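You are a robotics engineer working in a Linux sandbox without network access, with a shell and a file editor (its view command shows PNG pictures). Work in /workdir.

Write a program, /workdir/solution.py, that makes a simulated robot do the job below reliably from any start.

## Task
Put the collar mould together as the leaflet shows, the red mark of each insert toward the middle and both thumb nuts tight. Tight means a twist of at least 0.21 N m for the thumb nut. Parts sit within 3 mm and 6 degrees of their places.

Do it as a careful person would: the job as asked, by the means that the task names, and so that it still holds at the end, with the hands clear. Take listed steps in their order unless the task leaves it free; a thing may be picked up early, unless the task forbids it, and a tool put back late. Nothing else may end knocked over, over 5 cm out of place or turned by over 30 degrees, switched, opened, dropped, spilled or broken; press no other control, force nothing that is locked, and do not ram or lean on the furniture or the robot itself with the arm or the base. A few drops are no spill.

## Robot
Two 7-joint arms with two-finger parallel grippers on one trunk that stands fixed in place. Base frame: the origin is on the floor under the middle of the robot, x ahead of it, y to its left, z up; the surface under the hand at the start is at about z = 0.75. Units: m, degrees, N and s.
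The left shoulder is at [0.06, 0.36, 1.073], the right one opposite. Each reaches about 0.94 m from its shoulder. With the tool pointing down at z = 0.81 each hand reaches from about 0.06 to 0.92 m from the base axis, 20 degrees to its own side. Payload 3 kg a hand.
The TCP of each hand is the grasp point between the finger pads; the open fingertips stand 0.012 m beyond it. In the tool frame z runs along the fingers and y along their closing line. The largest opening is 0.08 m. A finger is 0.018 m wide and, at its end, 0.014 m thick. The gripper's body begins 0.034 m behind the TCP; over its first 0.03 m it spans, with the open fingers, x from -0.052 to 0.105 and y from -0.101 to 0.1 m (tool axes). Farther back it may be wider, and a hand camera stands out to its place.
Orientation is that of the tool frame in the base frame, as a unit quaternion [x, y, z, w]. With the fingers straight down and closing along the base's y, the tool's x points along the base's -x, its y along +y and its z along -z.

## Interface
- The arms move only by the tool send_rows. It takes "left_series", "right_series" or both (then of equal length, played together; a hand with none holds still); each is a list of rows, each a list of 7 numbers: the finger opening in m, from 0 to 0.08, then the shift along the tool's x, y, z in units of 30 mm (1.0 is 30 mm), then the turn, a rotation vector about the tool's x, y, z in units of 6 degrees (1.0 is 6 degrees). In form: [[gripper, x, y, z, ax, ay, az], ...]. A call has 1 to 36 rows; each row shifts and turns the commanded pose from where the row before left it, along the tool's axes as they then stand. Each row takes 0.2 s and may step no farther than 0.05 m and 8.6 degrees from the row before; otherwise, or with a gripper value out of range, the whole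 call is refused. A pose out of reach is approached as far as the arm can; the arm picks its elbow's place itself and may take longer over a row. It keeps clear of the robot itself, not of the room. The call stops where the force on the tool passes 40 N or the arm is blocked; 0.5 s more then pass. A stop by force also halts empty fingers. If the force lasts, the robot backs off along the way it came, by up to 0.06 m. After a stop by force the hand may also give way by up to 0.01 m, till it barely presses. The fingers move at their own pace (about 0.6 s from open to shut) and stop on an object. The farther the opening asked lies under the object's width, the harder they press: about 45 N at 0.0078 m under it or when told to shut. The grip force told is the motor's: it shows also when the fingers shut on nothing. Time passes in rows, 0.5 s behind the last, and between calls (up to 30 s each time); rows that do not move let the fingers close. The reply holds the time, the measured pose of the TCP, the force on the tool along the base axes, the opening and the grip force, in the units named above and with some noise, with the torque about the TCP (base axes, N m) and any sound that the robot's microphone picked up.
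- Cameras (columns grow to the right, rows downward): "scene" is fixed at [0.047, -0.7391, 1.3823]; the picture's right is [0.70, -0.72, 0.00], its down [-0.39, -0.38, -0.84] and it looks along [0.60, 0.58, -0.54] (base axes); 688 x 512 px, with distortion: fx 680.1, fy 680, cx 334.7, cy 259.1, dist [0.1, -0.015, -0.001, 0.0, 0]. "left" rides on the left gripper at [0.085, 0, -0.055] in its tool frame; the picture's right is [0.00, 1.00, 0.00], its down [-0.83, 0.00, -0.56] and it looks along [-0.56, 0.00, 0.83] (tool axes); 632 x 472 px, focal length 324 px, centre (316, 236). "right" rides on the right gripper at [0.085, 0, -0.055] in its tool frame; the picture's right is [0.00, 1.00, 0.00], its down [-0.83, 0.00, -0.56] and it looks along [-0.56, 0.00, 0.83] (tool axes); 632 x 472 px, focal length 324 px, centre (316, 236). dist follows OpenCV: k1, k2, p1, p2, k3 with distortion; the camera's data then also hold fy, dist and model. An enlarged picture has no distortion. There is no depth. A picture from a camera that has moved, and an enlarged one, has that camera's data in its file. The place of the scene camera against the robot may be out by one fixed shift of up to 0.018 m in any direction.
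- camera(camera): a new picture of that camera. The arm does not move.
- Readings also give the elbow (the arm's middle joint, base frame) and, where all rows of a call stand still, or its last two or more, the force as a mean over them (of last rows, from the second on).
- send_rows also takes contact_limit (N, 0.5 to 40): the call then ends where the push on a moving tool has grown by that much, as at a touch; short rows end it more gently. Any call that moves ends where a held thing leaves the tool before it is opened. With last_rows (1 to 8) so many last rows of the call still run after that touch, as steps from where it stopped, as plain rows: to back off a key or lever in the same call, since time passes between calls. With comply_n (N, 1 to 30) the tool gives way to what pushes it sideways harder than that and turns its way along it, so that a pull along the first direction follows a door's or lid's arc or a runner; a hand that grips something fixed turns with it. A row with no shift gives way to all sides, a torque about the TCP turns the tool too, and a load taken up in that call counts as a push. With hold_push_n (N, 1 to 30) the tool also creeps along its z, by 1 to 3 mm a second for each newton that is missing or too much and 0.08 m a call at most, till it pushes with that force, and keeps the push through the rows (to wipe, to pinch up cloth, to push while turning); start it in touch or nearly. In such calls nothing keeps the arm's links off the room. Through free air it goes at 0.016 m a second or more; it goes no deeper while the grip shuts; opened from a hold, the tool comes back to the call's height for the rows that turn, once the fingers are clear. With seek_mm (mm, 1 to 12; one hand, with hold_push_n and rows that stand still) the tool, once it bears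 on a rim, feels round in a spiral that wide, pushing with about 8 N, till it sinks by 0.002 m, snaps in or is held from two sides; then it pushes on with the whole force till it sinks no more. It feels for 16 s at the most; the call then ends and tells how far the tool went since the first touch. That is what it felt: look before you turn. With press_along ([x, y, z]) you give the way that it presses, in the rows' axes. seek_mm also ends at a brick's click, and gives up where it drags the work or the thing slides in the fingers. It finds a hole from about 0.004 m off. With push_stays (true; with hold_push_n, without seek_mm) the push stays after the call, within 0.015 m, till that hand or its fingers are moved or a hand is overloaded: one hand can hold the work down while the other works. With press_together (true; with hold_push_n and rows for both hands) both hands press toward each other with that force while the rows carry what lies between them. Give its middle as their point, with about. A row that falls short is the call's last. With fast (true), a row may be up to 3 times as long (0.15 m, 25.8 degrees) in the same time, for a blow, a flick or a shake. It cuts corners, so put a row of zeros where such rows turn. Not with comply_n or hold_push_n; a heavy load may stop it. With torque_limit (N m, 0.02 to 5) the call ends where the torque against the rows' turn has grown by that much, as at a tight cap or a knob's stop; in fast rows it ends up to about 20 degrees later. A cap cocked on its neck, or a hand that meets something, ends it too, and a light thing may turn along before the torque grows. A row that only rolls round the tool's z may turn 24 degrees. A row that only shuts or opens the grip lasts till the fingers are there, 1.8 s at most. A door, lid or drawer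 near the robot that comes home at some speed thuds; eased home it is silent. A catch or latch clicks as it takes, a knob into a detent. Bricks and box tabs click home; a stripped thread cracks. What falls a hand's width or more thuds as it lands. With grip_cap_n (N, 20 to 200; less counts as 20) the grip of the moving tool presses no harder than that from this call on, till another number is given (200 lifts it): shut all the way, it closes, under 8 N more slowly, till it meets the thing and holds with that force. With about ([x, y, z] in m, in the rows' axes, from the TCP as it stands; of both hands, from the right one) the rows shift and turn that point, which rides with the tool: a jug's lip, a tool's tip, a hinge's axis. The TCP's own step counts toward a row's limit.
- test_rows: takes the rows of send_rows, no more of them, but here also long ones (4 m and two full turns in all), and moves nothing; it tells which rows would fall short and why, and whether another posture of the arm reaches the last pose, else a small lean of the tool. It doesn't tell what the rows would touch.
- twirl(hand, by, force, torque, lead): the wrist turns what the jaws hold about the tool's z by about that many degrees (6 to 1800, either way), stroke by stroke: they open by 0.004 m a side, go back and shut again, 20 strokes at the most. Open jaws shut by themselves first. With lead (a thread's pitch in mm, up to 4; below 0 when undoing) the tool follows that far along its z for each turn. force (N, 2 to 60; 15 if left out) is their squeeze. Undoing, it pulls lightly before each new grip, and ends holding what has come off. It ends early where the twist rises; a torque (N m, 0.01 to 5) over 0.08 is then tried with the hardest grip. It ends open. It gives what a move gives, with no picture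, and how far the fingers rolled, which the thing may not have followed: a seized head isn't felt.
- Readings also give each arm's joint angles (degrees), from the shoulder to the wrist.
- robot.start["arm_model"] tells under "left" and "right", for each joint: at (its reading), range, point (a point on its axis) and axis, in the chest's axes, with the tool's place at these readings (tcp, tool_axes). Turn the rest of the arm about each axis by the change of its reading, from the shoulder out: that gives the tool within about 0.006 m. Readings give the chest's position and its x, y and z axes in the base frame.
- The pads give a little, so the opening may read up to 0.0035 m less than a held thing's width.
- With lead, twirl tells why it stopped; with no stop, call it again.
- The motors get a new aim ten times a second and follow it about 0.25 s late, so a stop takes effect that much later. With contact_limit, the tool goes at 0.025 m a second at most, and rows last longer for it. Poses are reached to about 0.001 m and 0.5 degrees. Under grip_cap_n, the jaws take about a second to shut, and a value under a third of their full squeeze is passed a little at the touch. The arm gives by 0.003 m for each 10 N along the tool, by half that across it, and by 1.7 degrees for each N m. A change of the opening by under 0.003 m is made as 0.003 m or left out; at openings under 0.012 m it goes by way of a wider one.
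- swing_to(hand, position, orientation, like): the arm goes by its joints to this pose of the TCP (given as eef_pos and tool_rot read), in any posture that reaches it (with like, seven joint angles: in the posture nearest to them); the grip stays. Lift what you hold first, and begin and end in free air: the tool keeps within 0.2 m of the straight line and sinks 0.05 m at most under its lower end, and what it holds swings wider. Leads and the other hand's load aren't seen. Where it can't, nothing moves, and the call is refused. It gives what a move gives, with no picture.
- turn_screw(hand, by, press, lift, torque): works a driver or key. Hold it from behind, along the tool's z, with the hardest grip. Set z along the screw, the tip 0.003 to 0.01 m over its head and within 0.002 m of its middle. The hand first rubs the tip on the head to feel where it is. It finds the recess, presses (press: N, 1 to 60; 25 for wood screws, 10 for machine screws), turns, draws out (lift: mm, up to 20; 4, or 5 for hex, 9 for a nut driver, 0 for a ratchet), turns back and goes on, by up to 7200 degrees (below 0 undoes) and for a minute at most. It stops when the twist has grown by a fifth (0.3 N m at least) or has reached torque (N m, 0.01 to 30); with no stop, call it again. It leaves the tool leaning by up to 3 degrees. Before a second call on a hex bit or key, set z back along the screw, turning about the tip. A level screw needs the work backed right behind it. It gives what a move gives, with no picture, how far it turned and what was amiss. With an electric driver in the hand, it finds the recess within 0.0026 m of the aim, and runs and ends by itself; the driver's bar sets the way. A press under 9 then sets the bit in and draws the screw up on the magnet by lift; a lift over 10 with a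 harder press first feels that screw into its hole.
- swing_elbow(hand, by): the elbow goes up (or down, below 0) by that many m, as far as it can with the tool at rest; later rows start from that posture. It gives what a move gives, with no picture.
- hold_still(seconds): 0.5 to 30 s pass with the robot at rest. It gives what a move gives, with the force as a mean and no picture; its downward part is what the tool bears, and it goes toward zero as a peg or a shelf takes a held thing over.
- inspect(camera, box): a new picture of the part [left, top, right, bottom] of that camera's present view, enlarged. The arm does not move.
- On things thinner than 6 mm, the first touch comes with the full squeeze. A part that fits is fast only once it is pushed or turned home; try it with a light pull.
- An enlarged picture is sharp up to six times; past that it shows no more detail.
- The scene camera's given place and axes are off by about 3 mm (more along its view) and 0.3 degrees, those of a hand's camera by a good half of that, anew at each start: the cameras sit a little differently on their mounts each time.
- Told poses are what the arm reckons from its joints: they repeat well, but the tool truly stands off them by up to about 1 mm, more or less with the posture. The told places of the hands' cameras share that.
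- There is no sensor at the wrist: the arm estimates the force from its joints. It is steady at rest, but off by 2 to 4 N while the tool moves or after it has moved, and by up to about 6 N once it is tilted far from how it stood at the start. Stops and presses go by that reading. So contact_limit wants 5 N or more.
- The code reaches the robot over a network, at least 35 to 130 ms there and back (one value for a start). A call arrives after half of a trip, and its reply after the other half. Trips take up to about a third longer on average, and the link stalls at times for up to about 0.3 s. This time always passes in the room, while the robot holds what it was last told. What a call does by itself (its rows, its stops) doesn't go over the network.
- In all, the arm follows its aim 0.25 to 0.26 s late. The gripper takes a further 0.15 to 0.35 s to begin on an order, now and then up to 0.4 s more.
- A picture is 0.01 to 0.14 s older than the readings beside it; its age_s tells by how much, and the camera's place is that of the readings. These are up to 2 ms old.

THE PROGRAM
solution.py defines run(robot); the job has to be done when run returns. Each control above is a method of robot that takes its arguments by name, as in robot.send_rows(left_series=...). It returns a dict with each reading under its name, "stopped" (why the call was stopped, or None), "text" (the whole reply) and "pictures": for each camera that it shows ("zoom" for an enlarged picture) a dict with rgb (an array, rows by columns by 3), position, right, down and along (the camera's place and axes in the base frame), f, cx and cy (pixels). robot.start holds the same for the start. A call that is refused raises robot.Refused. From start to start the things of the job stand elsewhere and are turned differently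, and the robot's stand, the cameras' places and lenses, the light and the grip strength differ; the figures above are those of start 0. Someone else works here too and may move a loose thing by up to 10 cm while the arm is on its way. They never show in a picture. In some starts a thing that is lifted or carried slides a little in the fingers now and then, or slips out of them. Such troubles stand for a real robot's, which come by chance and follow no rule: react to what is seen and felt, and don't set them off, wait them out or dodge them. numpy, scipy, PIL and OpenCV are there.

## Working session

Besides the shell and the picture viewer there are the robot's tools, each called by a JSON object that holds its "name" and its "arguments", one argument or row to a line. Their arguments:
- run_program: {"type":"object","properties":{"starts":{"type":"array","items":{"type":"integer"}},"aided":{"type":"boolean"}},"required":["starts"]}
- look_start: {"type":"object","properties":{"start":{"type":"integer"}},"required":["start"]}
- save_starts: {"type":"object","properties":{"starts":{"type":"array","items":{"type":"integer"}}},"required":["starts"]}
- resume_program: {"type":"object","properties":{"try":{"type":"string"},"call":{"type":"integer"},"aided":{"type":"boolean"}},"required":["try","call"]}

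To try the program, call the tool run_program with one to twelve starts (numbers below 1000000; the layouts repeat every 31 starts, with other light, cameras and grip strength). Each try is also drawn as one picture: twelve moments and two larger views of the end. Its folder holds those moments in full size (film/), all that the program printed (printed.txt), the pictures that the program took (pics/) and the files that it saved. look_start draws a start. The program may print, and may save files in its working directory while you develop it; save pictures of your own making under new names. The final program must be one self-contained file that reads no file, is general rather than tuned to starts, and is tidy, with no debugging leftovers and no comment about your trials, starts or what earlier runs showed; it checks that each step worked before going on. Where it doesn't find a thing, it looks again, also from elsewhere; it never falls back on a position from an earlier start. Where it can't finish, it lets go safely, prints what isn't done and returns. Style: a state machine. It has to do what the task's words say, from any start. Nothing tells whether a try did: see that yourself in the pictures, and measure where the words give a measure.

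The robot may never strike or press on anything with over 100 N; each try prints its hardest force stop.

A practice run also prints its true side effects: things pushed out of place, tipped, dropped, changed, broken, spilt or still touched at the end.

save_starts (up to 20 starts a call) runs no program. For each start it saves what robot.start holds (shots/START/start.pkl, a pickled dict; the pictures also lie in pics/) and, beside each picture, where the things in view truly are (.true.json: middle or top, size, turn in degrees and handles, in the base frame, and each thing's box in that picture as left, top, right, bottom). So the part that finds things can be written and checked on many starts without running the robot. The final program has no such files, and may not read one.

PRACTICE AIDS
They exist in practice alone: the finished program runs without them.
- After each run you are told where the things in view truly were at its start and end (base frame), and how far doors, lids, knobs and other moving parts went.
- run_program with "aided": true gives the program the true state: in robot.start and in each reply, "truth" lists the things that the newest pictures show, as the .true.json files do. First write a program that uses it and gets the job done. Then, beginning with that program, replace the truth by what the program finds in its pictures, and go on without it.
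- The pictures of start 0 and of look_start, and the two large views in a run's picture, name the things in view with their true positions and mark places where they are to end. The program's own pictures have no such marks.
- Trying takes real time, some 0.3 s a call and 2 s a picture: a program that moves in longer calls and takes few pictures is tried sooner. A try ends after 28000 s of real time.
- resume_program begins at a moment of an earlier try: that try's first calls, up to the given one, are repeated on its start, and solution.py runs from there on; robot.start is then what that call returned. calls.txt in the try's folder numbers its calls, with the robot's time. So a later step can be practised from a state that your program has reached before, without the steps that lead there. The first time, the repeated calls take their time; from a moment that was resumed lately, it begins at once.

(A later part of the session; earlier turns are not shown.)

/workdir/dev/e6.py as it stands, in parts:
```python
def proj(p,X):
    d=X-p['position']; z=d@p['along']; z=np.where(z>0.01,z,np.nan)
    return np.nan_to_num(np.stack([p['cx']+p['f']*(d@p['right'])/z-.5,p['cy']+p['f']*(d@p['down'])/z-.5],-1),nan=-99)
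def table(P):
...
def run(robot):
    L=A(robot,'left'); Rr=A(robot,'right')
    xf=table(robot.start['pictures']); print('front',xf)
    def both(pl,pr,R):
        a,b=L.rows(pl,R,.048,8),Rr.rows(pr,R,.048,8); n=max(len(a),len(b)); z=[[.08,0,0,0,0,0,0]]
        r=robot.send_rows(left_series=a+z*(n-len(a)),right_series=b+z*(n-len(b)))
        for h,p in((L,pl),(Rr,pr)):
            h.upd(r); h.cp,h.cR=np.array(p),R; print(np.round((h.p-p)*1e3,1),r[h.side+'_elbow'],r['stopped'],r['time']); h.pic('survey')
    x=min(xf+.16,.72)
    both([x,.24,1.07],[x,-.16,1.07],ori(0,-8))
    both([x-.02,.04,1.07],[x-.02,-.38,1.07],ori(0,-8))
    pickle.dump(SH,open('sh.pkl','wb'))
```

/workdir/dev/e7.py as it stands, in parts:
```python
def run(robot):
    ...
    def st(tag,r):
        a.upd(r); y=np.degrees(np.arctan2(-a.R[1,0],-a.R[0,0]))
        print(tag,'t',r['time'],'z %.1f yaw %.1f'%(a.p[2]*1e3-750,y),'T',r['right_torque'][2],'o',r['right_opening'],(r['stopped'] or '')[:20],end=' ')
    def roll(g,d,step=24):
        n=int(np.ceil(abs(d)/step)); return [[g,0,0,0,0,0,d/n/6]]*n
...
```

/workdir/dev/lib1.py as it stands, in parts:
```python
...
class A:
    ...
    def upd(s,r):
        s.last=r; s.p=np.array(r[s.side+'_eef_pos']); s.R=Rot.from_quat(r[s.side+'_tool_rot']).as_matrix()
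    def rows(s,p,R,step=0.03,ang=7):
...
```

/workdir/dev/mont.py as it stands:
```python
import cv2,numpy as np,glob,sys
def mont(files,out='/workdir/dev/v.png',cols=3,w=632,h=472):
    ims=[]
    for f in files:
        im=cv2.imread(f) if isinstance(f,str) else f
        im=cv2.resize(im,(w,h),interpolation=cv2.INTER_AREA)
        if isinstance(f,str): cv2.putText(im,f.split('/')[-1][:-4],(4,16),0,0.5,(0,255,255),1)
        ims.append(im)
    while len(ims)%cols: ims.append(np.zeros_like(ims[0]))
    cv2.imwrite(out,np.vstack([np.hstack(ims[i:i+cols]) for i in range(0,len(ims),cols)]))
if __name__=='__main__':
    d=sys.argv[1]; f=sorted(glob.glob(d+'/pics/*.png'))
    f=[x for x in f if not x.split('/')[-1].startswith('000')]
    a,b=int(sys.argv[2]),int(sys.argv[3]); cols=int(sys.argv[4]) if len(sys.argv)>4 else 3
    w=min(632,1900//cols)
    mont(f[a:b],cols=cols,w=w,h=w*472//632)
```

View /workdir/dev/v.png

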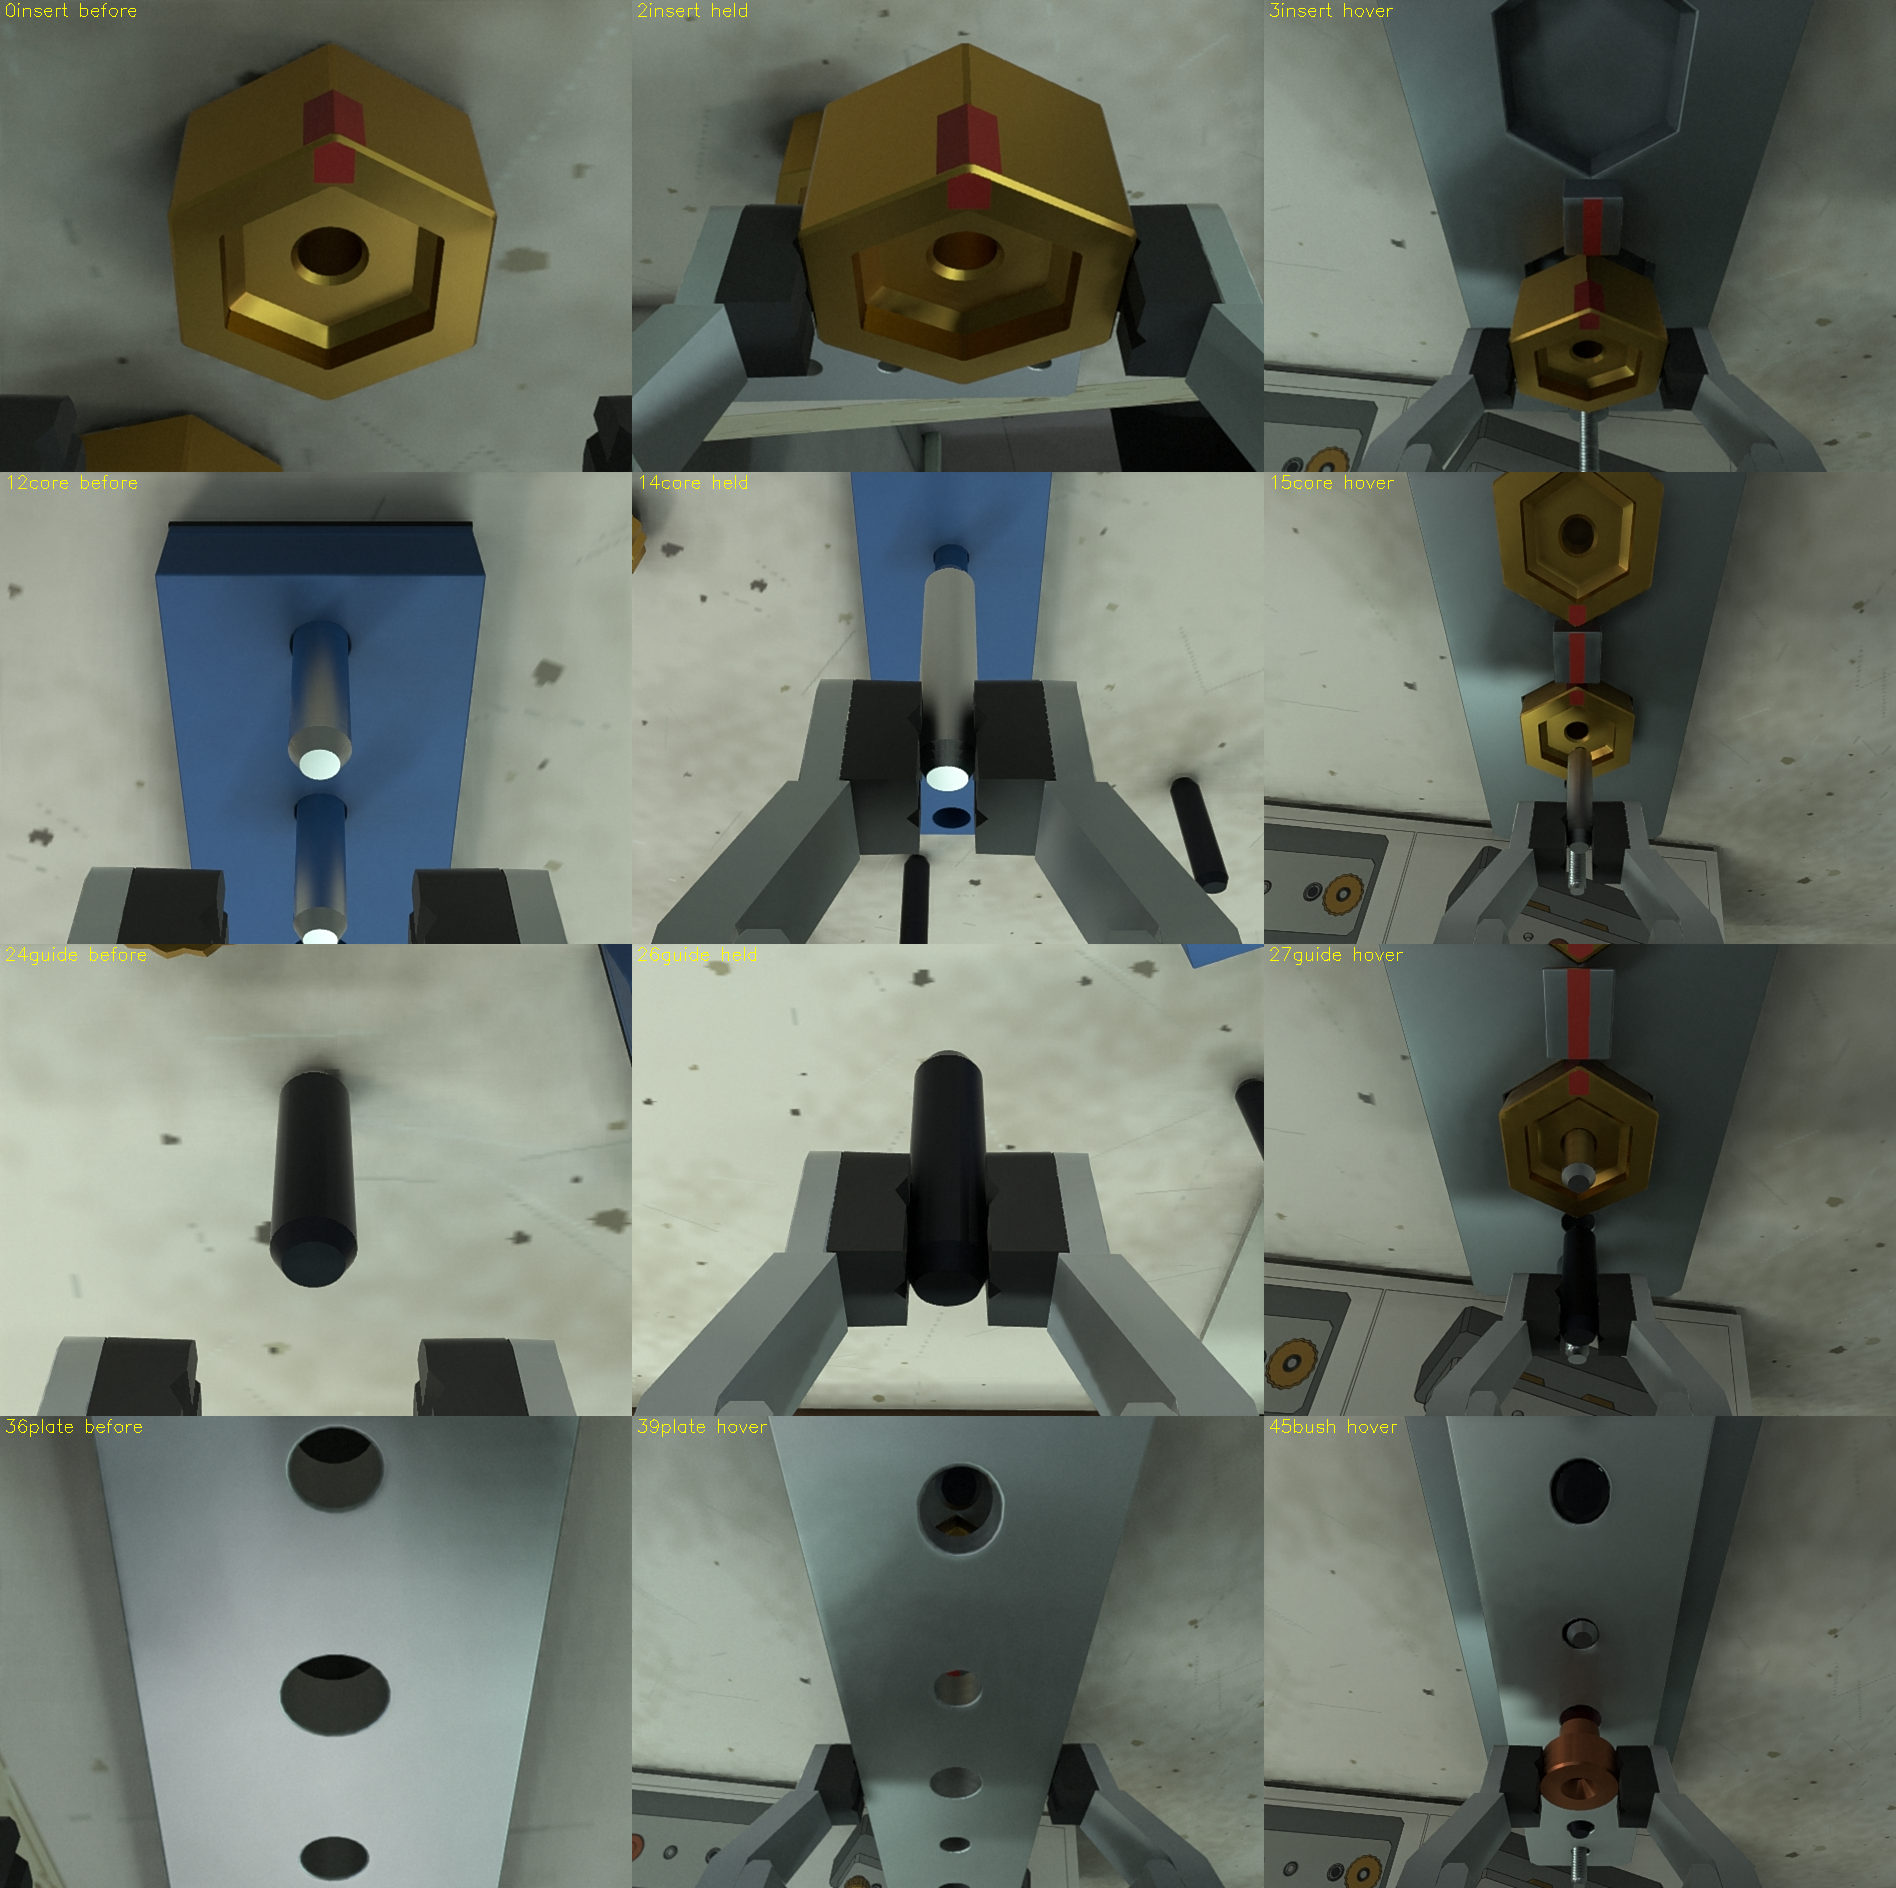

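```bash
mkdir -p /workdir/src; cd /workdir/src; cat > a_head.py <<'E'
"""Puts the collar mould together with two arms, guided by the hand cameras.

Lengths are in millimetres and angles in degrees. The world frame is the robot's base
frame with z = 0 on the table. A pose is a 4 x 4 matrix.
"""
import itertools

import cv2
import numpy as np
from scipy.spatial import ConvexHull
from scipy.spatial.transform import Rotation

TABLE_ORIGIN = np.array([0.0, 0.0, 750.0])
UP = np.array([0.0, 0.0, 1.0])


# ---------------------------------------------------------------- poses

def turn(vector):
    """Rotation matrix of a rotation vector given in degrees."""
    return Rotation.from_rotvec(np.radians(vector)).as_matrix()


def turn_vector(matrix):
    return np.degrees(Rotation.from_matrix(matrix).as_rotvec())


def frame(position, rotation=np.eye(3)):
    result = np.eye(4)
    result[:3, :3], result[:3, 3] = rotation, position
    return result


def at(x=0.0, y=0.0, z=0.0, yaw=0.0):
    c, s = np.cos(np.radians(yaw)), np.sin(np.radians(yaw))
    return np.array([[c, -s, 0, x], [s, c, 0, y], [0, 0, 1, z], [0, 0, 0, 1.0]])


def apply(pose, points):
    return np.asarray(points, float) @ pose[:3, :3].T + pose[:3, 3]


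def inverse(pose):
    return frame(-pose[:3, :3].T @ pose[:3, 3], pose[:3, :3].T)


def yaw_of(pose):
    return np.degrees(np.arctan2(-pose[0, 1], pose[1, 1]))


def tilt_of(pose):
    return np.degrees(np.arccos(np.clip(pose[2, 2], -1, 1)))


def wrap(angle, period=360.0):
    return (angle + period / 2) % period - period / 2


def heading(angle):
    return np.array([np.cos(np.radians(angle)), np.sin(np.radians(angle)), 0.0])


def span(a, b):
    """Distance along the table between two points."""
    return float(np.hypot(a[0] - b[0], a[1] - b[1]))


def unit(vectors):
    return vectors / (np.linalg.norm(vectors, axis=-1, keepdims=True) + 1e-9)

E
cat > b_shape.py <<'E'

# ---------------------------------------------------------------- shapes

def ring(radius, x=0.0, sides=24):
    angles = np.arange(sides) * 2 * np.pi / sides
    return np.stack([x + radius * np.cos(angles), radius * np.sin(angles)], 1)


def hexagon(across_flats, x=0.0):
    return ring(across_flats / np.sqrt(3), x, 6)


def rectangle(length, width, corner=0.0):
    a, b = length / 2, width / 2
    if not corner:
        return np.array([(a, b), (-a, b), (-a, -b), (a, -b)])
    half = np.array([(a, b - corner), (a - corner, b), (corner - a, b), (-a, b - corner)])
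    return np.vstack([half, -half])


def lifted(outline, z):
    return np.column_stack([outline, np.full(len(outline), float(z))])


class Shape:
    """What a camera sees of a thing: its edges, its round stems and the solids that hide edges."""

    def __init__(self):
        self.points = np.zeros((0, 3))
        self.tangents = np.zeros((0, 3))
        self.sunken = np.zeros(0, bool)
        self.stems = []
        self.solids = []

    def _edges(self, points, tangents, sunken=False):
        self.points = np.vstack([self.points, points])
        self.tangents = np.vstack([self.tangents, np.broadcast_to(tangents, points.shape)])
        self.sunken = np.append(self.sunken, np.full(len(points), sunken))
        return self

    def line(self, a, b, step=2.0, sunken=False):
        a, b = np.array(a, float), np.array(b, float)
        count = max(1, int(round(np.linalg.norm(b - a) / step)))
        share = (np.arange(count)[:, None] + 0.5) / count
        return self._edges(a + share * (b - a), unit(b - a), sunken)

    def loop(self, outline, z, step=2.0, sunken=False):
        corners = lifted(outline, z)
        for a, b in zip(corners, np.roll(corners, -1, 0)):
            self.line(a, b, step, sunken)
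        return self

    def circle(self, diameter, z, x=0.0, count=24, sunken=False):
        rim = ring(1.0, 0.0, count)
        points = lifted(rim * diameter / 2 + [x, 0], z)
        return self._edges(points, lifted(rim[:, ::-1] * [-1, 1], 0), sunken)

    def solid(self, corners):
        corners = np.array(corners, float)
        planes = np.unique(np.round(ConvexHull(corners).equations, 6), axis=0)
        self.solids.append((corners, planes))
        return self

    def prism(self, outline, bottom, top):
        return self.solid(np.vstack([lifted(outline, bottom), lifted(outline, top)]))

    def stem(self, diameter, bottom, top, x=0.0):
        self.stems.append((np.array([x, 0, bottom], float), np.array([x, 0, top], float), diameter / 2))
        return self.prism(ring(diameter / 2, x, 16), bottom, top)

    def add(self, other, pose, edges=True):
        if edges:
            self.points = np.vstack([self.points, apply(pose, other.points)])
            self.tangents = np.vstack([self.tangents, other.tangents @ pose[:3, :3].T])
            self.sunken = np.append(self.sunken, other.sunken)
            self.stems += [(apply(pose, a), apply(pose, b), r) for a, b, r in other.stems]
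        self.solids += [(apply(pose, corners), planes @ inverse(pose)) for corners, planes in other.solids]
        return self

    def hides(self, points, eye, grown):
        """Which points lie behind or within the solids, seen from the eye."""
        hidden = np.zeros(len(points), bool)
        for _, planes in self.solids:
            start = points @ planes[:, :3].T + planes[:, 3] - grown
            end = planes[:, :3] @ eye + planes[:, 3] - grown
            crossing = start / np.where(np.abs(start - end) < 1e-9, 1e-9, start - end)
            enters = np.where(start > 0, np.where(end > 0, 2.0, crossing), 0.0).max(1)
            leaves = np.where((start <= 0) & (end > 0), crossing, 1.0).min(1)
            hidden |= enters < leaves
        return hidden

    def seen_from(self, eye):
        """Edge points and tangents that the eye, given in the shape's frame, can see."""
        points, tangents, sunken = [self.points], [self.tangents], [self.sunken]
        for a, b, radius in self.stems:
            axis = unit(b - a)
            toward = (eye - a) - axis * ((eye - a) @ axis)
            near = min(1.0, radius / (np.linalg.norm(toward) + 1e-9))
            count = max(3, int(np.linalg.norm(b - a) / 1.5))
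            share = (np.arange(count)[:, None] + 0.5) / count
            for side in (-1, 1) if near < 1 else ():
                out = near * unit(toward) + side * np.sqrt(1 - near ** 2) * np.cross(axis, unit(toward))
                points.append(a + share * (b - a) + radius * out)
                tangents.append(np.tile(axis, (count, 1)))
                sunken.append(np.zeros(count, bool))
        points, tangents, sunken = np.vstack(points), np.vstack(tangents), np.concatenate(sunken)
        visible = sunken | ~self.hides(points, eye, -0.4)
        return points[visible], tangents[visible]

    def corners(self):
        return np.vstack([corners for corners, _ in self.solids])

E
cat > d_view.py <<'E'

# ---------------------------------------------------------------- pictures

def sample(image, pixels):
    """Reads an image between its pixels; zero beyond its border."""
    flat = np.clip(np.nan_to_num(pixels, nan=-9), -9, 9999).astype(np.float32).reshape(-1, 2)
    count = len(flat)
    flat = np.vstack([flat, np.zeros((-count % 1000, 2), np.float32)]).reshape(-1, 1000, 2)
    values = cv2.remap(image, flat, None, cv2.INTER_LINEAR).reshape(-1, *image.shape[2:])
    return values[:count].reshape(*pixels.shape[:-1], *image.shape[2:])


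class View:
    """A picture from a hand camera, with what the hand hides of it."""

    def __init__(self, picture, tool, opening, mount=np.eye(4)):
        self.rgb = np.asarray(picture["rgb"])[..., :3].astype(np.float32)
        self.size = np.array(self.rgb.shape[1::-1])
        self.focal = picture["f"]
        self.middle = np.array([picture["cx"], picture["cy"]]) - 0.5
        axes = np.column_stack([picture["right"], picture["down"], picture["along"]])
        self.told = frame(np.array(picture["position"]) * 1000 - TABLE_ORIGIN, Rotation.from_matrix(axes).as_matrix())
        self.tool, self.opening = tool, opening
        self.cover = Shape().add(fingers(opening), tool, edges=False)
        self.remount(mount)
        tone = cv2.GaussianBlur(np.log(self.rgb + 20), (0, 0), 0.9)
        self.slope_u = cv2.Sobel(tone, -1, 1, 0, scale=1 / 8)
        self.slope_v = cv2.Sobel(tone, -1, 0, 1, scale=1 / 8)
        self.grain = max(0.002, float(np.percentile(np.linalg.norm(self.slope_u[::4, ::4], axis=2), 50)))

    def remount(self, mount):
        self.camera = self.told @ mount
        self.eye = self.camera[:3, 3]

    def project(self, points):
        local = (points - self.eye) @ self.camera[:3, :3]
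        depth = np.where(local[..., 2:] > 5, local[..., 2:], np.nan)
        return np.nan_to_num(self.middle + self.focal * local[..., :2] / depth, nan=-1e4)

    def on_level(self, pixels, z):
        """Where the rays through these pixels meet the level z."""
        flat = (np.asarray(pixels, float) - self.middle) / self.focal
        rays = np.concatenate([flat, np.ones_like(flat[..., :1])], -1) @ self.camera[:3, :3].T
        return self.eye + rays * (z - self.eye[2]) / np.minimum(rays[..., 2:], -1e-3)

    def inside(self, pixels, margin=3):
        return np.all((pixels > margin) & (pixels < self.size - 1 - margin), -1)

    def pixel_size(self, point):
        return np.linalg.norm(point - self.eye) / self.focal

    def mask(self, shape, pose=np.eye(4), grown=0):
        """The pixels that a shape covers."""
        image = np.zeros(self.rgb.shape[:2], np.uint8)
        for corners, _ in shape.solids:
            pixels = self.project(apply(pose, corners))
            pixels = pixels[pixels[:, 0] > -1e4]
            if len(pixels) > 2:
                cv2.fillConvexPoly(image, cv2.convexHull(np.clip(pixels, -9e3, 9e3).astype(np.int32)), 1)
        return cv2.dilate(image, np.ones((2 * grown + 1, 2 * grown + 1), np.uint8)) > 0

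    def edges(self, shape, pose, covered=True):
        """The shape's visible edge points in the world, with their pixels and picture normals."""
        points, tangents = shape.seen_from(apply(inverse(pose), self.eye))
        points, tangents = apply(pose, points), tangents @ pose[:3, :3].T
        pixels = self.project(points)
        keep = self.inside(pixels)
        if covered:
            keep[keep] = ~self.cover.hides(points[keep], self.eye, 1.0)
        points, pixels = points[keep], pixels[keep]
        along = unit(self.project(points + 0.2 * tangents[keep]) - pixels)
        return points, pixels, along[:, ::-1] * [-1, 1]

    def edginess(self, pixels, normals):
        """How clearly an edge with that normal passes through each pixel (0 to 1), and its strength."""
        du, dv = sample(self.slope_u, pixels), sample(self.slope_v, pixels)
        nu, nv = normals[..., :1], normals[..., 1:]
        across = ((du * nu + dv * nv) ** 2).sum(-1)
        along = ((du * nv - dv * nu) ** 2).sum(-1)
        clear = np.maximum(across - 3 * along, 0) / (across + along + (3.5 * self.grain) ** 2)
        return clear, np.sqrt(across)

    def nearest_edges(self, pixels, normals, reach):
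        """For each pixel, the offset along its normal to the likeliest edge, and how clear that is."""
        steps = np.arange(-np.ceil(reach) - 1, np.ceil(reach) + 1.1, 0.5)
        clear, strength = self.edginess(pixels[:, None] + steps[:, None] * normals[:, None], normals[:, None])
        before, here, after = strength[:, :-2], strength[:, 1:-1], strength[:, 2:]
        merit = clear[:, 1:-1] * here ** 0.3 * ((here >= before) & (here > after))
        best = np.argmax(merit * np.exp(-(steps[1:-1] / reach) ** 2), 1)
        rows = np.arange(len(pixels))
        before, here, after = before[rows, best], here[rows, best], after[rows, best]
        fine = 0.25 * (before - after) / np.minimum(before - 2 * here + after, -1e-9)
        return steps[best + 1] + np.clip(fine, -0.25, 0.25), clear[rows, best + 1] * (merit[rows, best] > 0)


def fit(views, shape, pose, leeway, reach=2.0, axes=np.eye(3), covered=True):
    """Lays a shape's edges on those of the pictures.

    leeway tells how far the pose may shift along and turn about the axes. Returns the pose and
    the share of the visible edges that were found.
    """
    leeway = np.array(leeway, float) + 1e-6
    change, start, found = np.zeros(6), pose, []
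    for share in (1.0, 1.0, 0.7, 0.5, 0.35, 0.25, 0.2, 0.2):
        system, side, found = np.diag(1 / leeway ** 2), -change / leeway ** 2, []
        for view in views:
            points, pixels, normals = view.edges(shape, pose, covered)
            if len(points) < 6:
                continue
            size = view.pixel_size(points.mean(0))
            window = max(1.5, share * reach / size, 0.6 / size)
            offsets, clear = view.nearest_edges(pixels, normals, window)
            slope = np.stack([((view.project(points + 0.1 * axis) - pixels) * normals).sum(1) * 10
                              for axis in np.eye(3)], 1)
            jacobian = np.hstack([slope @ axes, np.radians(np.cross(points - pose[:3, 3], slope)) @ axes])
            weight = clear / (1 + (offsets / (0.5 * window)) ** 2) ** 2 / (4 * max(1.0, 0.4 / size) ** 2)
            system += jacobian.T @ (jacobian * weight[:, None])
            side += jacobian.T @ (weight * offsets)
            found.append((clear > 0.3) & (np.abs(offsets) < max(1.0, 0.7 / size)))
        change += np.linalg.solve(system, side)
        pose = frame(start[:3, 3] + axes @ change[:3], turn(axes @ change[3:]) @ start[:3, :3])
    found = np.concatenate(found) if found else np.zeros(0)
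    return pose, float(found.sum() / max(len(found), 30))


def shifted_best(view, shape, pose, shifts, yaws=(0,)):
    """The best of many shifts and turns of a pose, by the edges that each one meets."""
    best, best_merit = pose, -1.0
    for yaw in yaws:
        trial = frame(pose[:3, 3], turn(UP * yaw) @ pose[:3, :3])
        points, _, normals = view.edges(shape, trial)
        if len(points) < 6:
            continue
        every = max(1, len(points) // 150)
        pixels = view.project(points[::every] + shifts[:, None])
        merit = view.edginess(pixels, normals[::every])[0].mean(1)
        if merit.max() > best_merit:
            best, best_merit = at(*shifts[merit.argmax()]) @ trial, merit.max()
    return best


def grid(extent, step):
    line = np.arange(-int(extent / step), int(extent / step) + 1) * step
    return np.array([(x, y, 0.0) for x in line for y in line])

E
cat > c_models.py <<'E'

CAMERA_IN_TOOL = np.array([85.0, 0.0, -55.0])

def fingers(opening):
    shape = Shape()
    for side in (-1, 1):
        near, far = side * opening / 2, side * (opening / 2 + 10)
        shape.line((9, near, 12), (9, side * (opening / 2 + 14), 12), 0.7).line((9, far, 11), (9, far, -11), 1)
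        shape.line((9, near, -12), (9, far, -12), 0.7)
        shape.line((9, near, 11), (9, near, 4), 1).line((9, near, -11), (9, near, -4), 1)
        shape.solid([(x, side * (opening / 2 + y), z) for x in (-9, 9) for y in (0, 14) for z in (-12, 12)])
    return shape
E
cd ../dev; cat > dv.py <<'E'
import glob,pickle,json,sys,os
src=''.join(open(f).read() for f in sorted(glob.glob('/workdir/src/[a-z]_*.py')))
exec(compile(src,'sol','exec'))
from mont import mont
def mkview(t,opening=80.,mount=np.eye(4)):
    return View(t[1],frame(t[2]*1000-TABLE_ORIGIN,t[3]),opening,mount)
def startview(s,side):
    r=pickle.load(open(f'/workdir/shots/{s}/start.pkl','rb'))
    return View(r['pictures'][side],frame(np.array(r[side+'_eef_pos'])*1000-TABLE_ORIGIN,Rotation.from_quat(r[side+'_tool_rot']).as_matrix()),r[side+'_opening']*1000)
def rect(v,pose,xr,yr,s=10,gain=1.5,g=5):
    xs=np.arange(xr[0],xr[1],1/s); ys=np.arange(yr[1],yr[0],-1/s)
    X=np.stack(np.broadcast_arrays(xs[None,:],ys[:,None],0.),-1)
    im=np.clip(sample(v.rgb,v.project(apply(pose,X)))*gain,0,255).astype(np.uint8)[:,:,::-1].copy()
    for x in np.arange(np.ceil(xr[0]/g)*g,xr[1],g):
        u=int(round((x-xr[0])*s))
        if x%(2*g)==0: cv2.putText(im,'%d'%x,(u-8,12),0,.4,(0,255,255))
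        for y in np.arange(np.ceil(yr[0]/g)*g,yr[1],g):
            w=int(round((yr[1]-y)*s)); cv2.circle(im,(u,w),1,(0,255,255),-1)
            if u<g*s and y%(2*g)==0: cv2.putText(im,'%d'%y,(2,w+4),0,.4,(0,255,255))
    return im
def overlay(v,items,k=1,gain=1.4,covered=True):
    im=cv2.resize(np.clip(v.rgb*gain,0,255).astype(np.uint8)[:,:,::-1],None,fx=k,fy=k,interpolation=cv2.INTER_CUBIC)
    for shape,pose in items:
        for u in v.edges(shape,pose,covered)[1]:
            cv2.circle(im,tuple(np.round(((u+.5)*k-.5)*16).astype(int)),14,(0,255,0),-1,cv2.LINE_AA,4)
    return im
def stack(ims,cols):
    h=max(i.shape[0] for i in ims); w=max(i.shape[1] for i in ims)
    ims=[np.pad(i,((0,h-i.shape[0]),(0,w-i.shape[1]),(0,0))) for i in ims]
    while len(ims)%cols: ims.append(ims[0]*0)
    cv2.imwrite('/workdir/dev/v.png',np.vstack([np.hstack(ims[i:i+cols]) for i in range(0,len(ims),cols)]))
E
cat > t2.py <<'E'
from dv import *
S=pickle.load(open('../runs/008_start0/sh.pkl','rb'))
F=frame([9,0,0],np.array([[0,0,1],[1,0,0],[0,1,0.]]))
ims=[]
for i in (14,):
    v=mkview(S[i]); ims.append(rect(v,v.tool@F,(-30,30),(-22,16),15,2,2))
v=startview(3,'left'); ims.append(rect(v,v.tool@F,(25,85),(-22,16),15,2,2))
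v=mkview(S[15],8); ims.append(overlay(v,[(fingers(8),v.tool)],covered=False))
v=startview(3,'left'); ims.append(overlay(v,[(fingers(80),v.tool)],covered=False))
stack(ims,2)
E
python3 t2.py
```

```text
(no output)
```

View /workdir/dev/v.png

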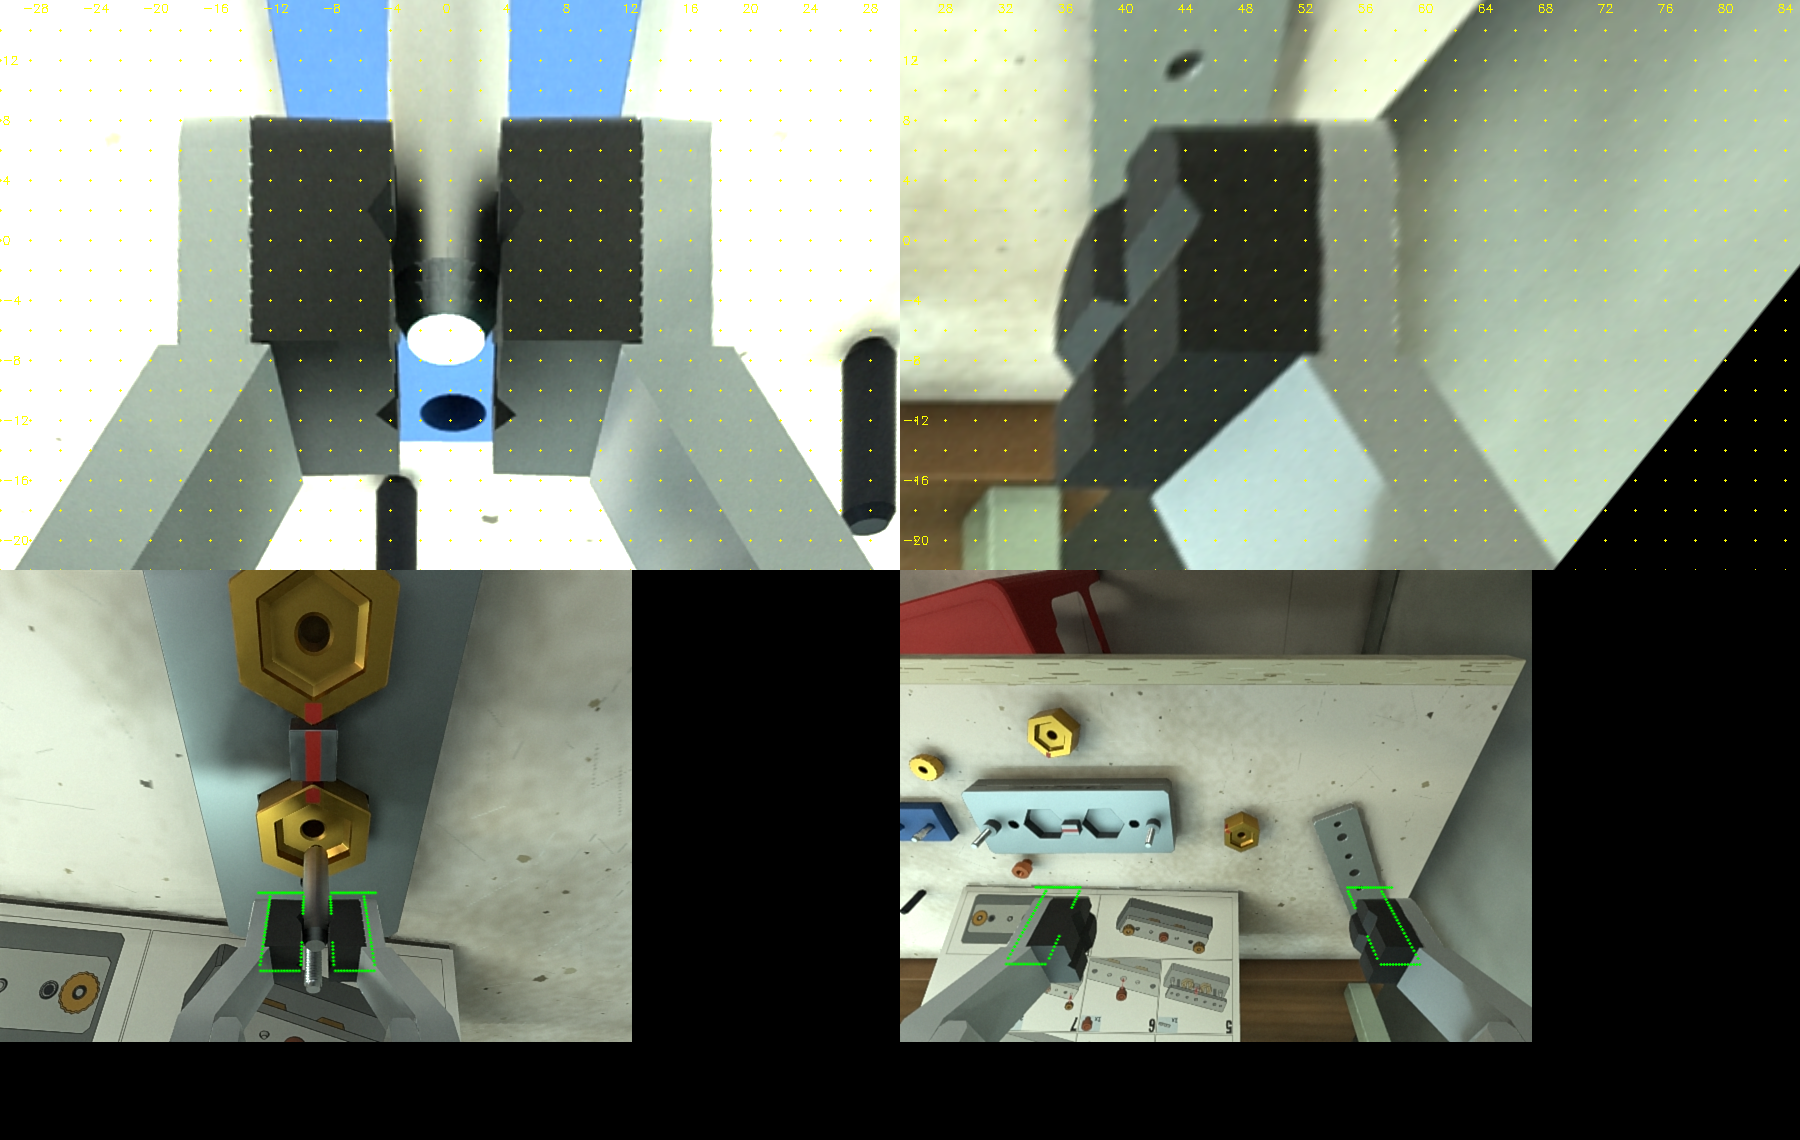

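```bash
cd /workdir/dev; cat > t2.py <<'E'
from dv import *
S=pickle.load(open('../runs/008_start0/sh.pkl','rb'))
F=frame([9,0,0],np.array([[0,0,1],[1,0,0],[0,1,0.]]))
ims=[]
for i,o in ((1,60),(3,43.7),(37,75),(39,55.9),(13,22),(43,40),(49,46),(67,47)):
    v=mkview(S[i]); im=rect(v,v.tool@F,(-62,62),(-17,13),7.5,1.6,2); cv2.putText(im,'%d open %.1f'%(i,o),(400,60),0,.7,(0,0,255),2); ims.append(im)
for s in (0,5):
    v=startview(s,'right'); ims.append(rect(v,v.tool@F,(-62,62),(-17,13),7.5,1.6,2))
stack(ims,2)
E
sed -i "s/if x%(2\*g)==0: cv2.putText/if x%max(2*g,10 if s<10 else 0)==0: cv2.putText/" dv.py; python3 t2.py
```

```text
(no output)
```

View /workdir/dev/v.png

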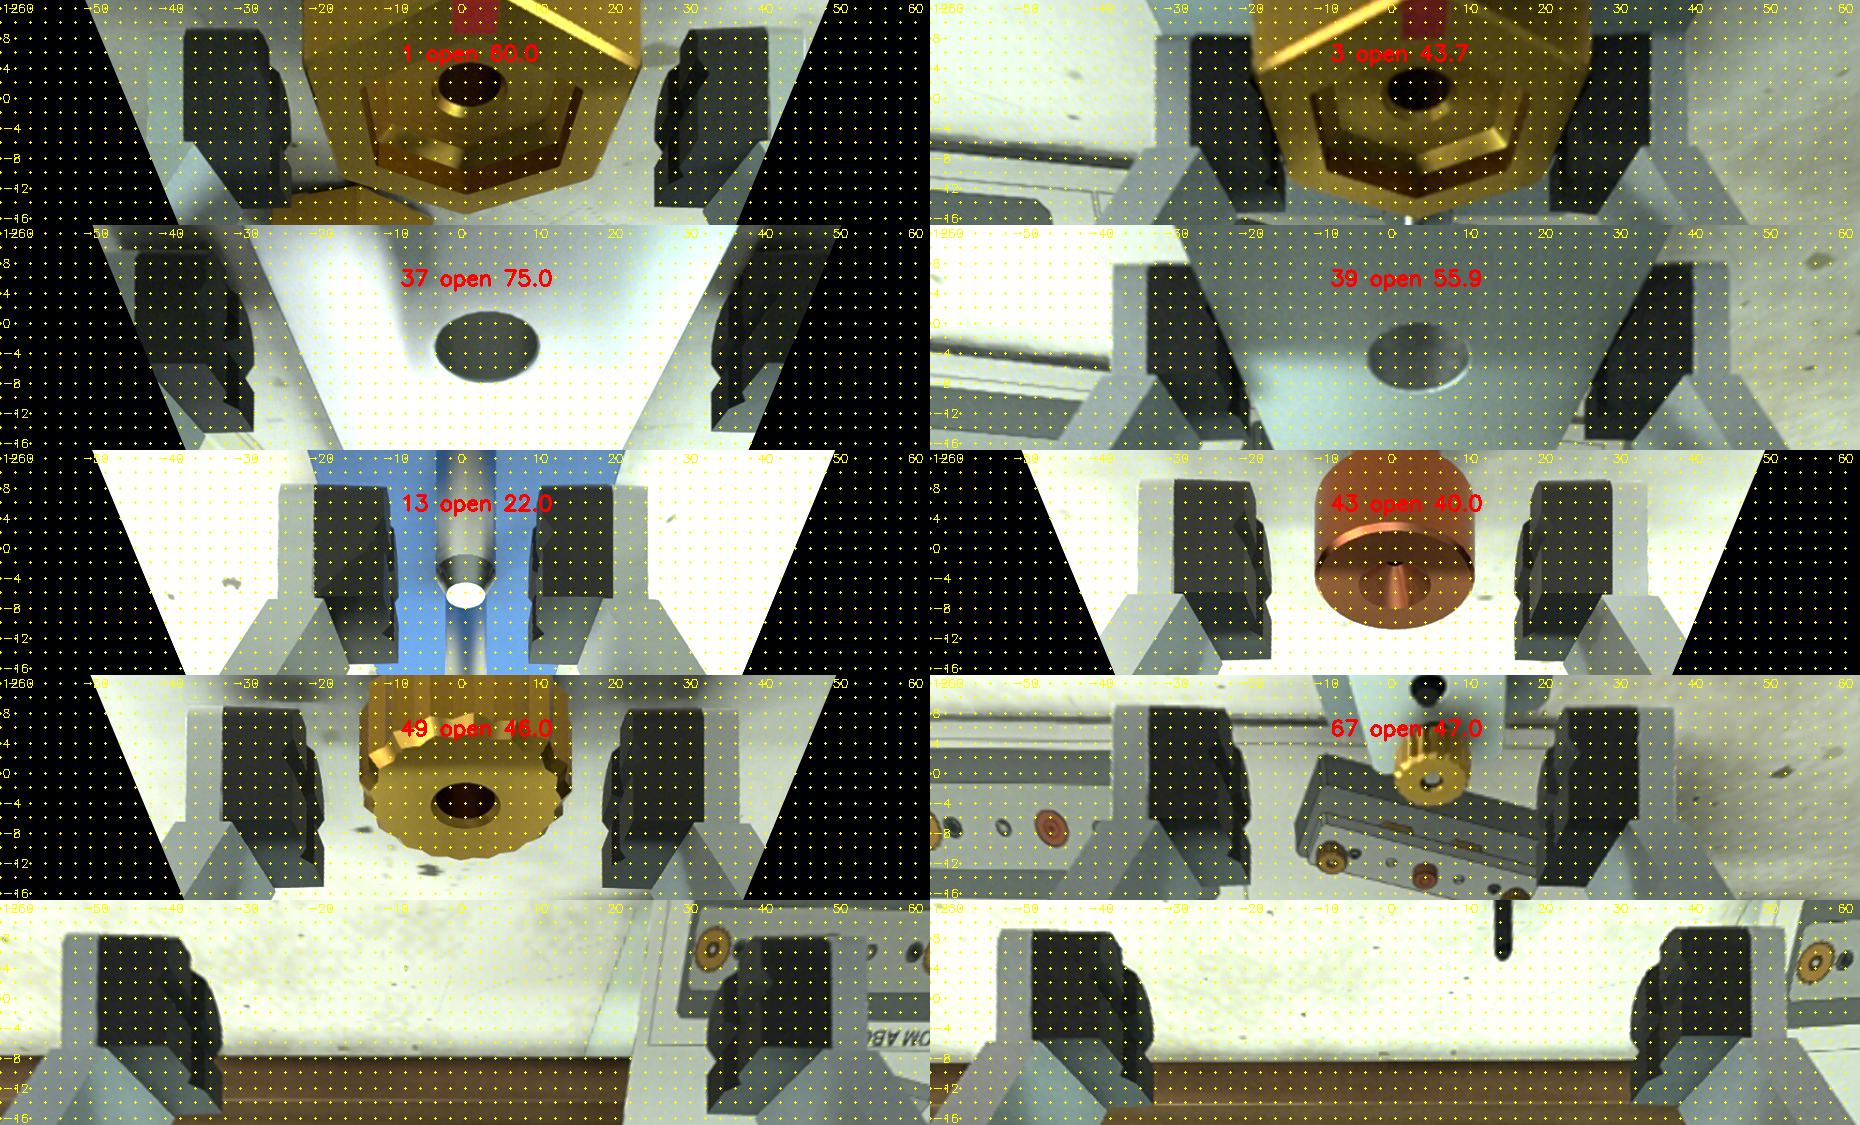

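```bash
cd /workdir/dev; cat >> dv.py <<'E'
from scipy.optimize import least_squares
def refine(make,par,data,iters=4,window=.9,fixed=(),sig=3.):
    """data: list of (views,pose,leeway,axes,covered,args); jointly adjusts the shape's numbers and the poses"""
    par=dict(par); keys=[k for k in par if k not in fixed]; poses=[d[1] for d in data]; p0=dict(par)
    for it in range(iters):
        H=np.eye(len(keys))/sig**2; b=np.array([p0[k]-par[k] for k in keys])/sig**2; fr=[]
        for n,(views,start,lee,axes,cov,args) in enumerate(data):
            sh=make(par,*args); poses[n],q=fit(views,sh,poses[n],lee,1.2,axes,cov); pose=poses[n]; fr.append(q)
            alts=[make({**par,k:par[k]+.01},*args) for k in keys]
            Js=[];Ks=[];os_=[];ws=[]
            for v in views:
                eye=apply(inverse(pose),v.eye)
                def allpts(s):
                    t=Shape(); t.points,t.tangents,t.sunken,t.stems=s.points,s.tangents,s.sunken,s.stems; return t.seen_from(eye)
                P,T=allpts(sh); sunk=np.r_[sh.sunken,np.zeros(len(P)-len(sh.sunken),bool)]
                vis=sunk|~sh.hides(P,eye,-.4); W=apply(pose,P); px=v.project(W); vis&=v.inside(px)
                if cov: vis&=~v.cover.hides(W,v.eye,1.)
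                if vis.sum()<6: continue
                W=W[vis]; px=px[vis]; nr=unit(v.project(W+.2*T[vis]@pose[:3,:3].T)-px)[:,::-1]*[-1,1]
                size=v.pixel_size(W.mean(0)); win=max(1.5,window/size); o,c=v.nearest_edges(px,nr,win)
                sl=np.stack([((v.project(W+.1*a)-px)*nr).sum(1)*10 for a in np.eye(3)],1)
                Js.append(np.hstack([sl@axes,np.radians(np.cross(W-pose[:3,3],sl))@axes]))
                K=[]
                for a in alts:
                    Q=allpts(a)[0]
                    K.append(((v.project(apply(pose,Q[vis]))-px)*nr).sum(1)*100 if len(Q)==len(P) else np.zeros(len(px)))
                Ks.append(np.stack(K,1)); os_.append(o); ws.append(c/(1+(o/(.5*win))**2)**2/(4*max(1,.4/size)**2))
            if not Js: continue
            J=np.vstack(Js);K=np.vstack(Ks);o=np.concatenate(os_);w=np.concatenate(ws)
            lee=np.array(lee,float)+1e-6; A=J.T@(J*w[:,None])+np.diag(1/lee**2); B=J.T@(K*w[:,None])
            ch=np.r_[axes.T@(pose[:3,3]-start[:3,3]),axes.T@turn_vector(pose[:3,:3]@start[:3,:3].T)]
            H+=K.T@(K*w[:,None])-B.T@np.linalg.solve(A,B); b+=K.T@(w*o)-B.T@np.linalg.solve(A,J.T@(w*o)-ch/lee**2)
        d=np.linalg.solve(H,b)
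        for k,x in zip(keys,d): par[k]+=float(np.clip(x,-.7,.7))
        print({k:round(x,2) for k,x in par.items()},'found %.2f min %.2f'%(np.mean(fr),np.min(fr)))
    return par,poses
E
cat > t3.py <<'E'
from dv import *
def make(p,g):
    s=Shape(); w=p['w']
    for k in(-1,1):
        a=k*(g/2+p['in']); b=k*(g/2+p['pad']); c=k*(g/2+p['out'])
        s.line((w,k*(g/2+1),p['tip']),(w,k*(g/2+13),p['tip']),.7).line((w,b,7.5),(w,b,-5.5),1).line((w,c,7.5),(w,c,-5.5),1)
        s.line((w,k*(g/2+1),p['back']),(w,k*(g/2+8),p['back']),1)
        s.line((-w,k*(g/2+1),p['back2']),(-w,k*(g/2+5),p['back2']),1)
        s.line((-w,a,-1),(-w,a,-6),1)
    return Shape().add(s,at(*-CAMERA_IN_TOOL))
par=dict(w=8.75,pad=9.3,out=13.8,tip=8.7,back=-6.5,back2=-6.5); par['in']=0.
data=[]
for s in range(31):
    for side in('left','right'):
        v=startview(s,side); P=v.tool@at(*CAMERA_IN_TOOL); v.cover=Shape(); g=v.opening
        sh=make(par,g); P2=shifted_best(v,sh,P,grid(7,.5)@v.camera[:3,:3].T)
        P2,q=fit([v],sh,P2,[2,2,2,.12,.12,.12],1.5,v.tool[:3,:3],False)
        data.append(([v],P,[2,2,2,.12,.12,.12],v.tool[:3,:3],False,(g,),P2))
import dv
d2=[(d[0],d[6])+d[2:6] for d in data]
par,poses=refine(make,par,d2,3,fixed=('w',))
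ch=np.array([np.r_[d[3].T@(p[:3,3]-d[1][:3,3]),d[3].T@turn_vector(p[:3,:3]@d[1][:3,:3].T)] for d,p in zip(data,poses)])
np.set_printoptions(precision=2,suppress=True); print('mean',ch.mean(0),'sd',ch.std(0),'max',abs(ch).max(0))
cc=ch[:,:3]@(data[0][3].T@data[0][0][0].camera[:3,:3]); print('camera axes mean',cc.mean(0),'sd',cc.std(0))
stack([overlay(data[i][0][0],[(make(par,data[i][5][0]),poses[i])],2,covered=False)[600:860,200:1070] for i in range(0,62,8)],2)
E
python3 t3.py
```

```text
{'w': 8.75, 'pad': 9.18, 'out': 13.96, 'tip': 8.61, 'back': -6.35, 'back2': -6.39, 'in': -0.06} found 0.83 min 0.51
{'w': 8.75, 'pad': 9.15, 'out': 13.99, 'tip': 8.57, 'back': -6.29, 'back2': -6.33, 'in': -0.07} found 0.85 min 0.53
{'w': 8.75, 'pad': 9.12, 'out': 13.97, 'tip': 8.56, 'back': -6.26, 'back2': -6.3, 'in': -0.1} found 0.87 min 0.54
mean [ 0.57 -0.18  0.74  0.01 -0.01 -0.01] sd [1.3  1.55 1.39 0.06 0.01 0.05] max [4.66 3.82 3.37 0.2  0.02 0.14]
camera axes mean [-0.17 -0.89  0.29] sd [1.55 1.18 1.49]
```

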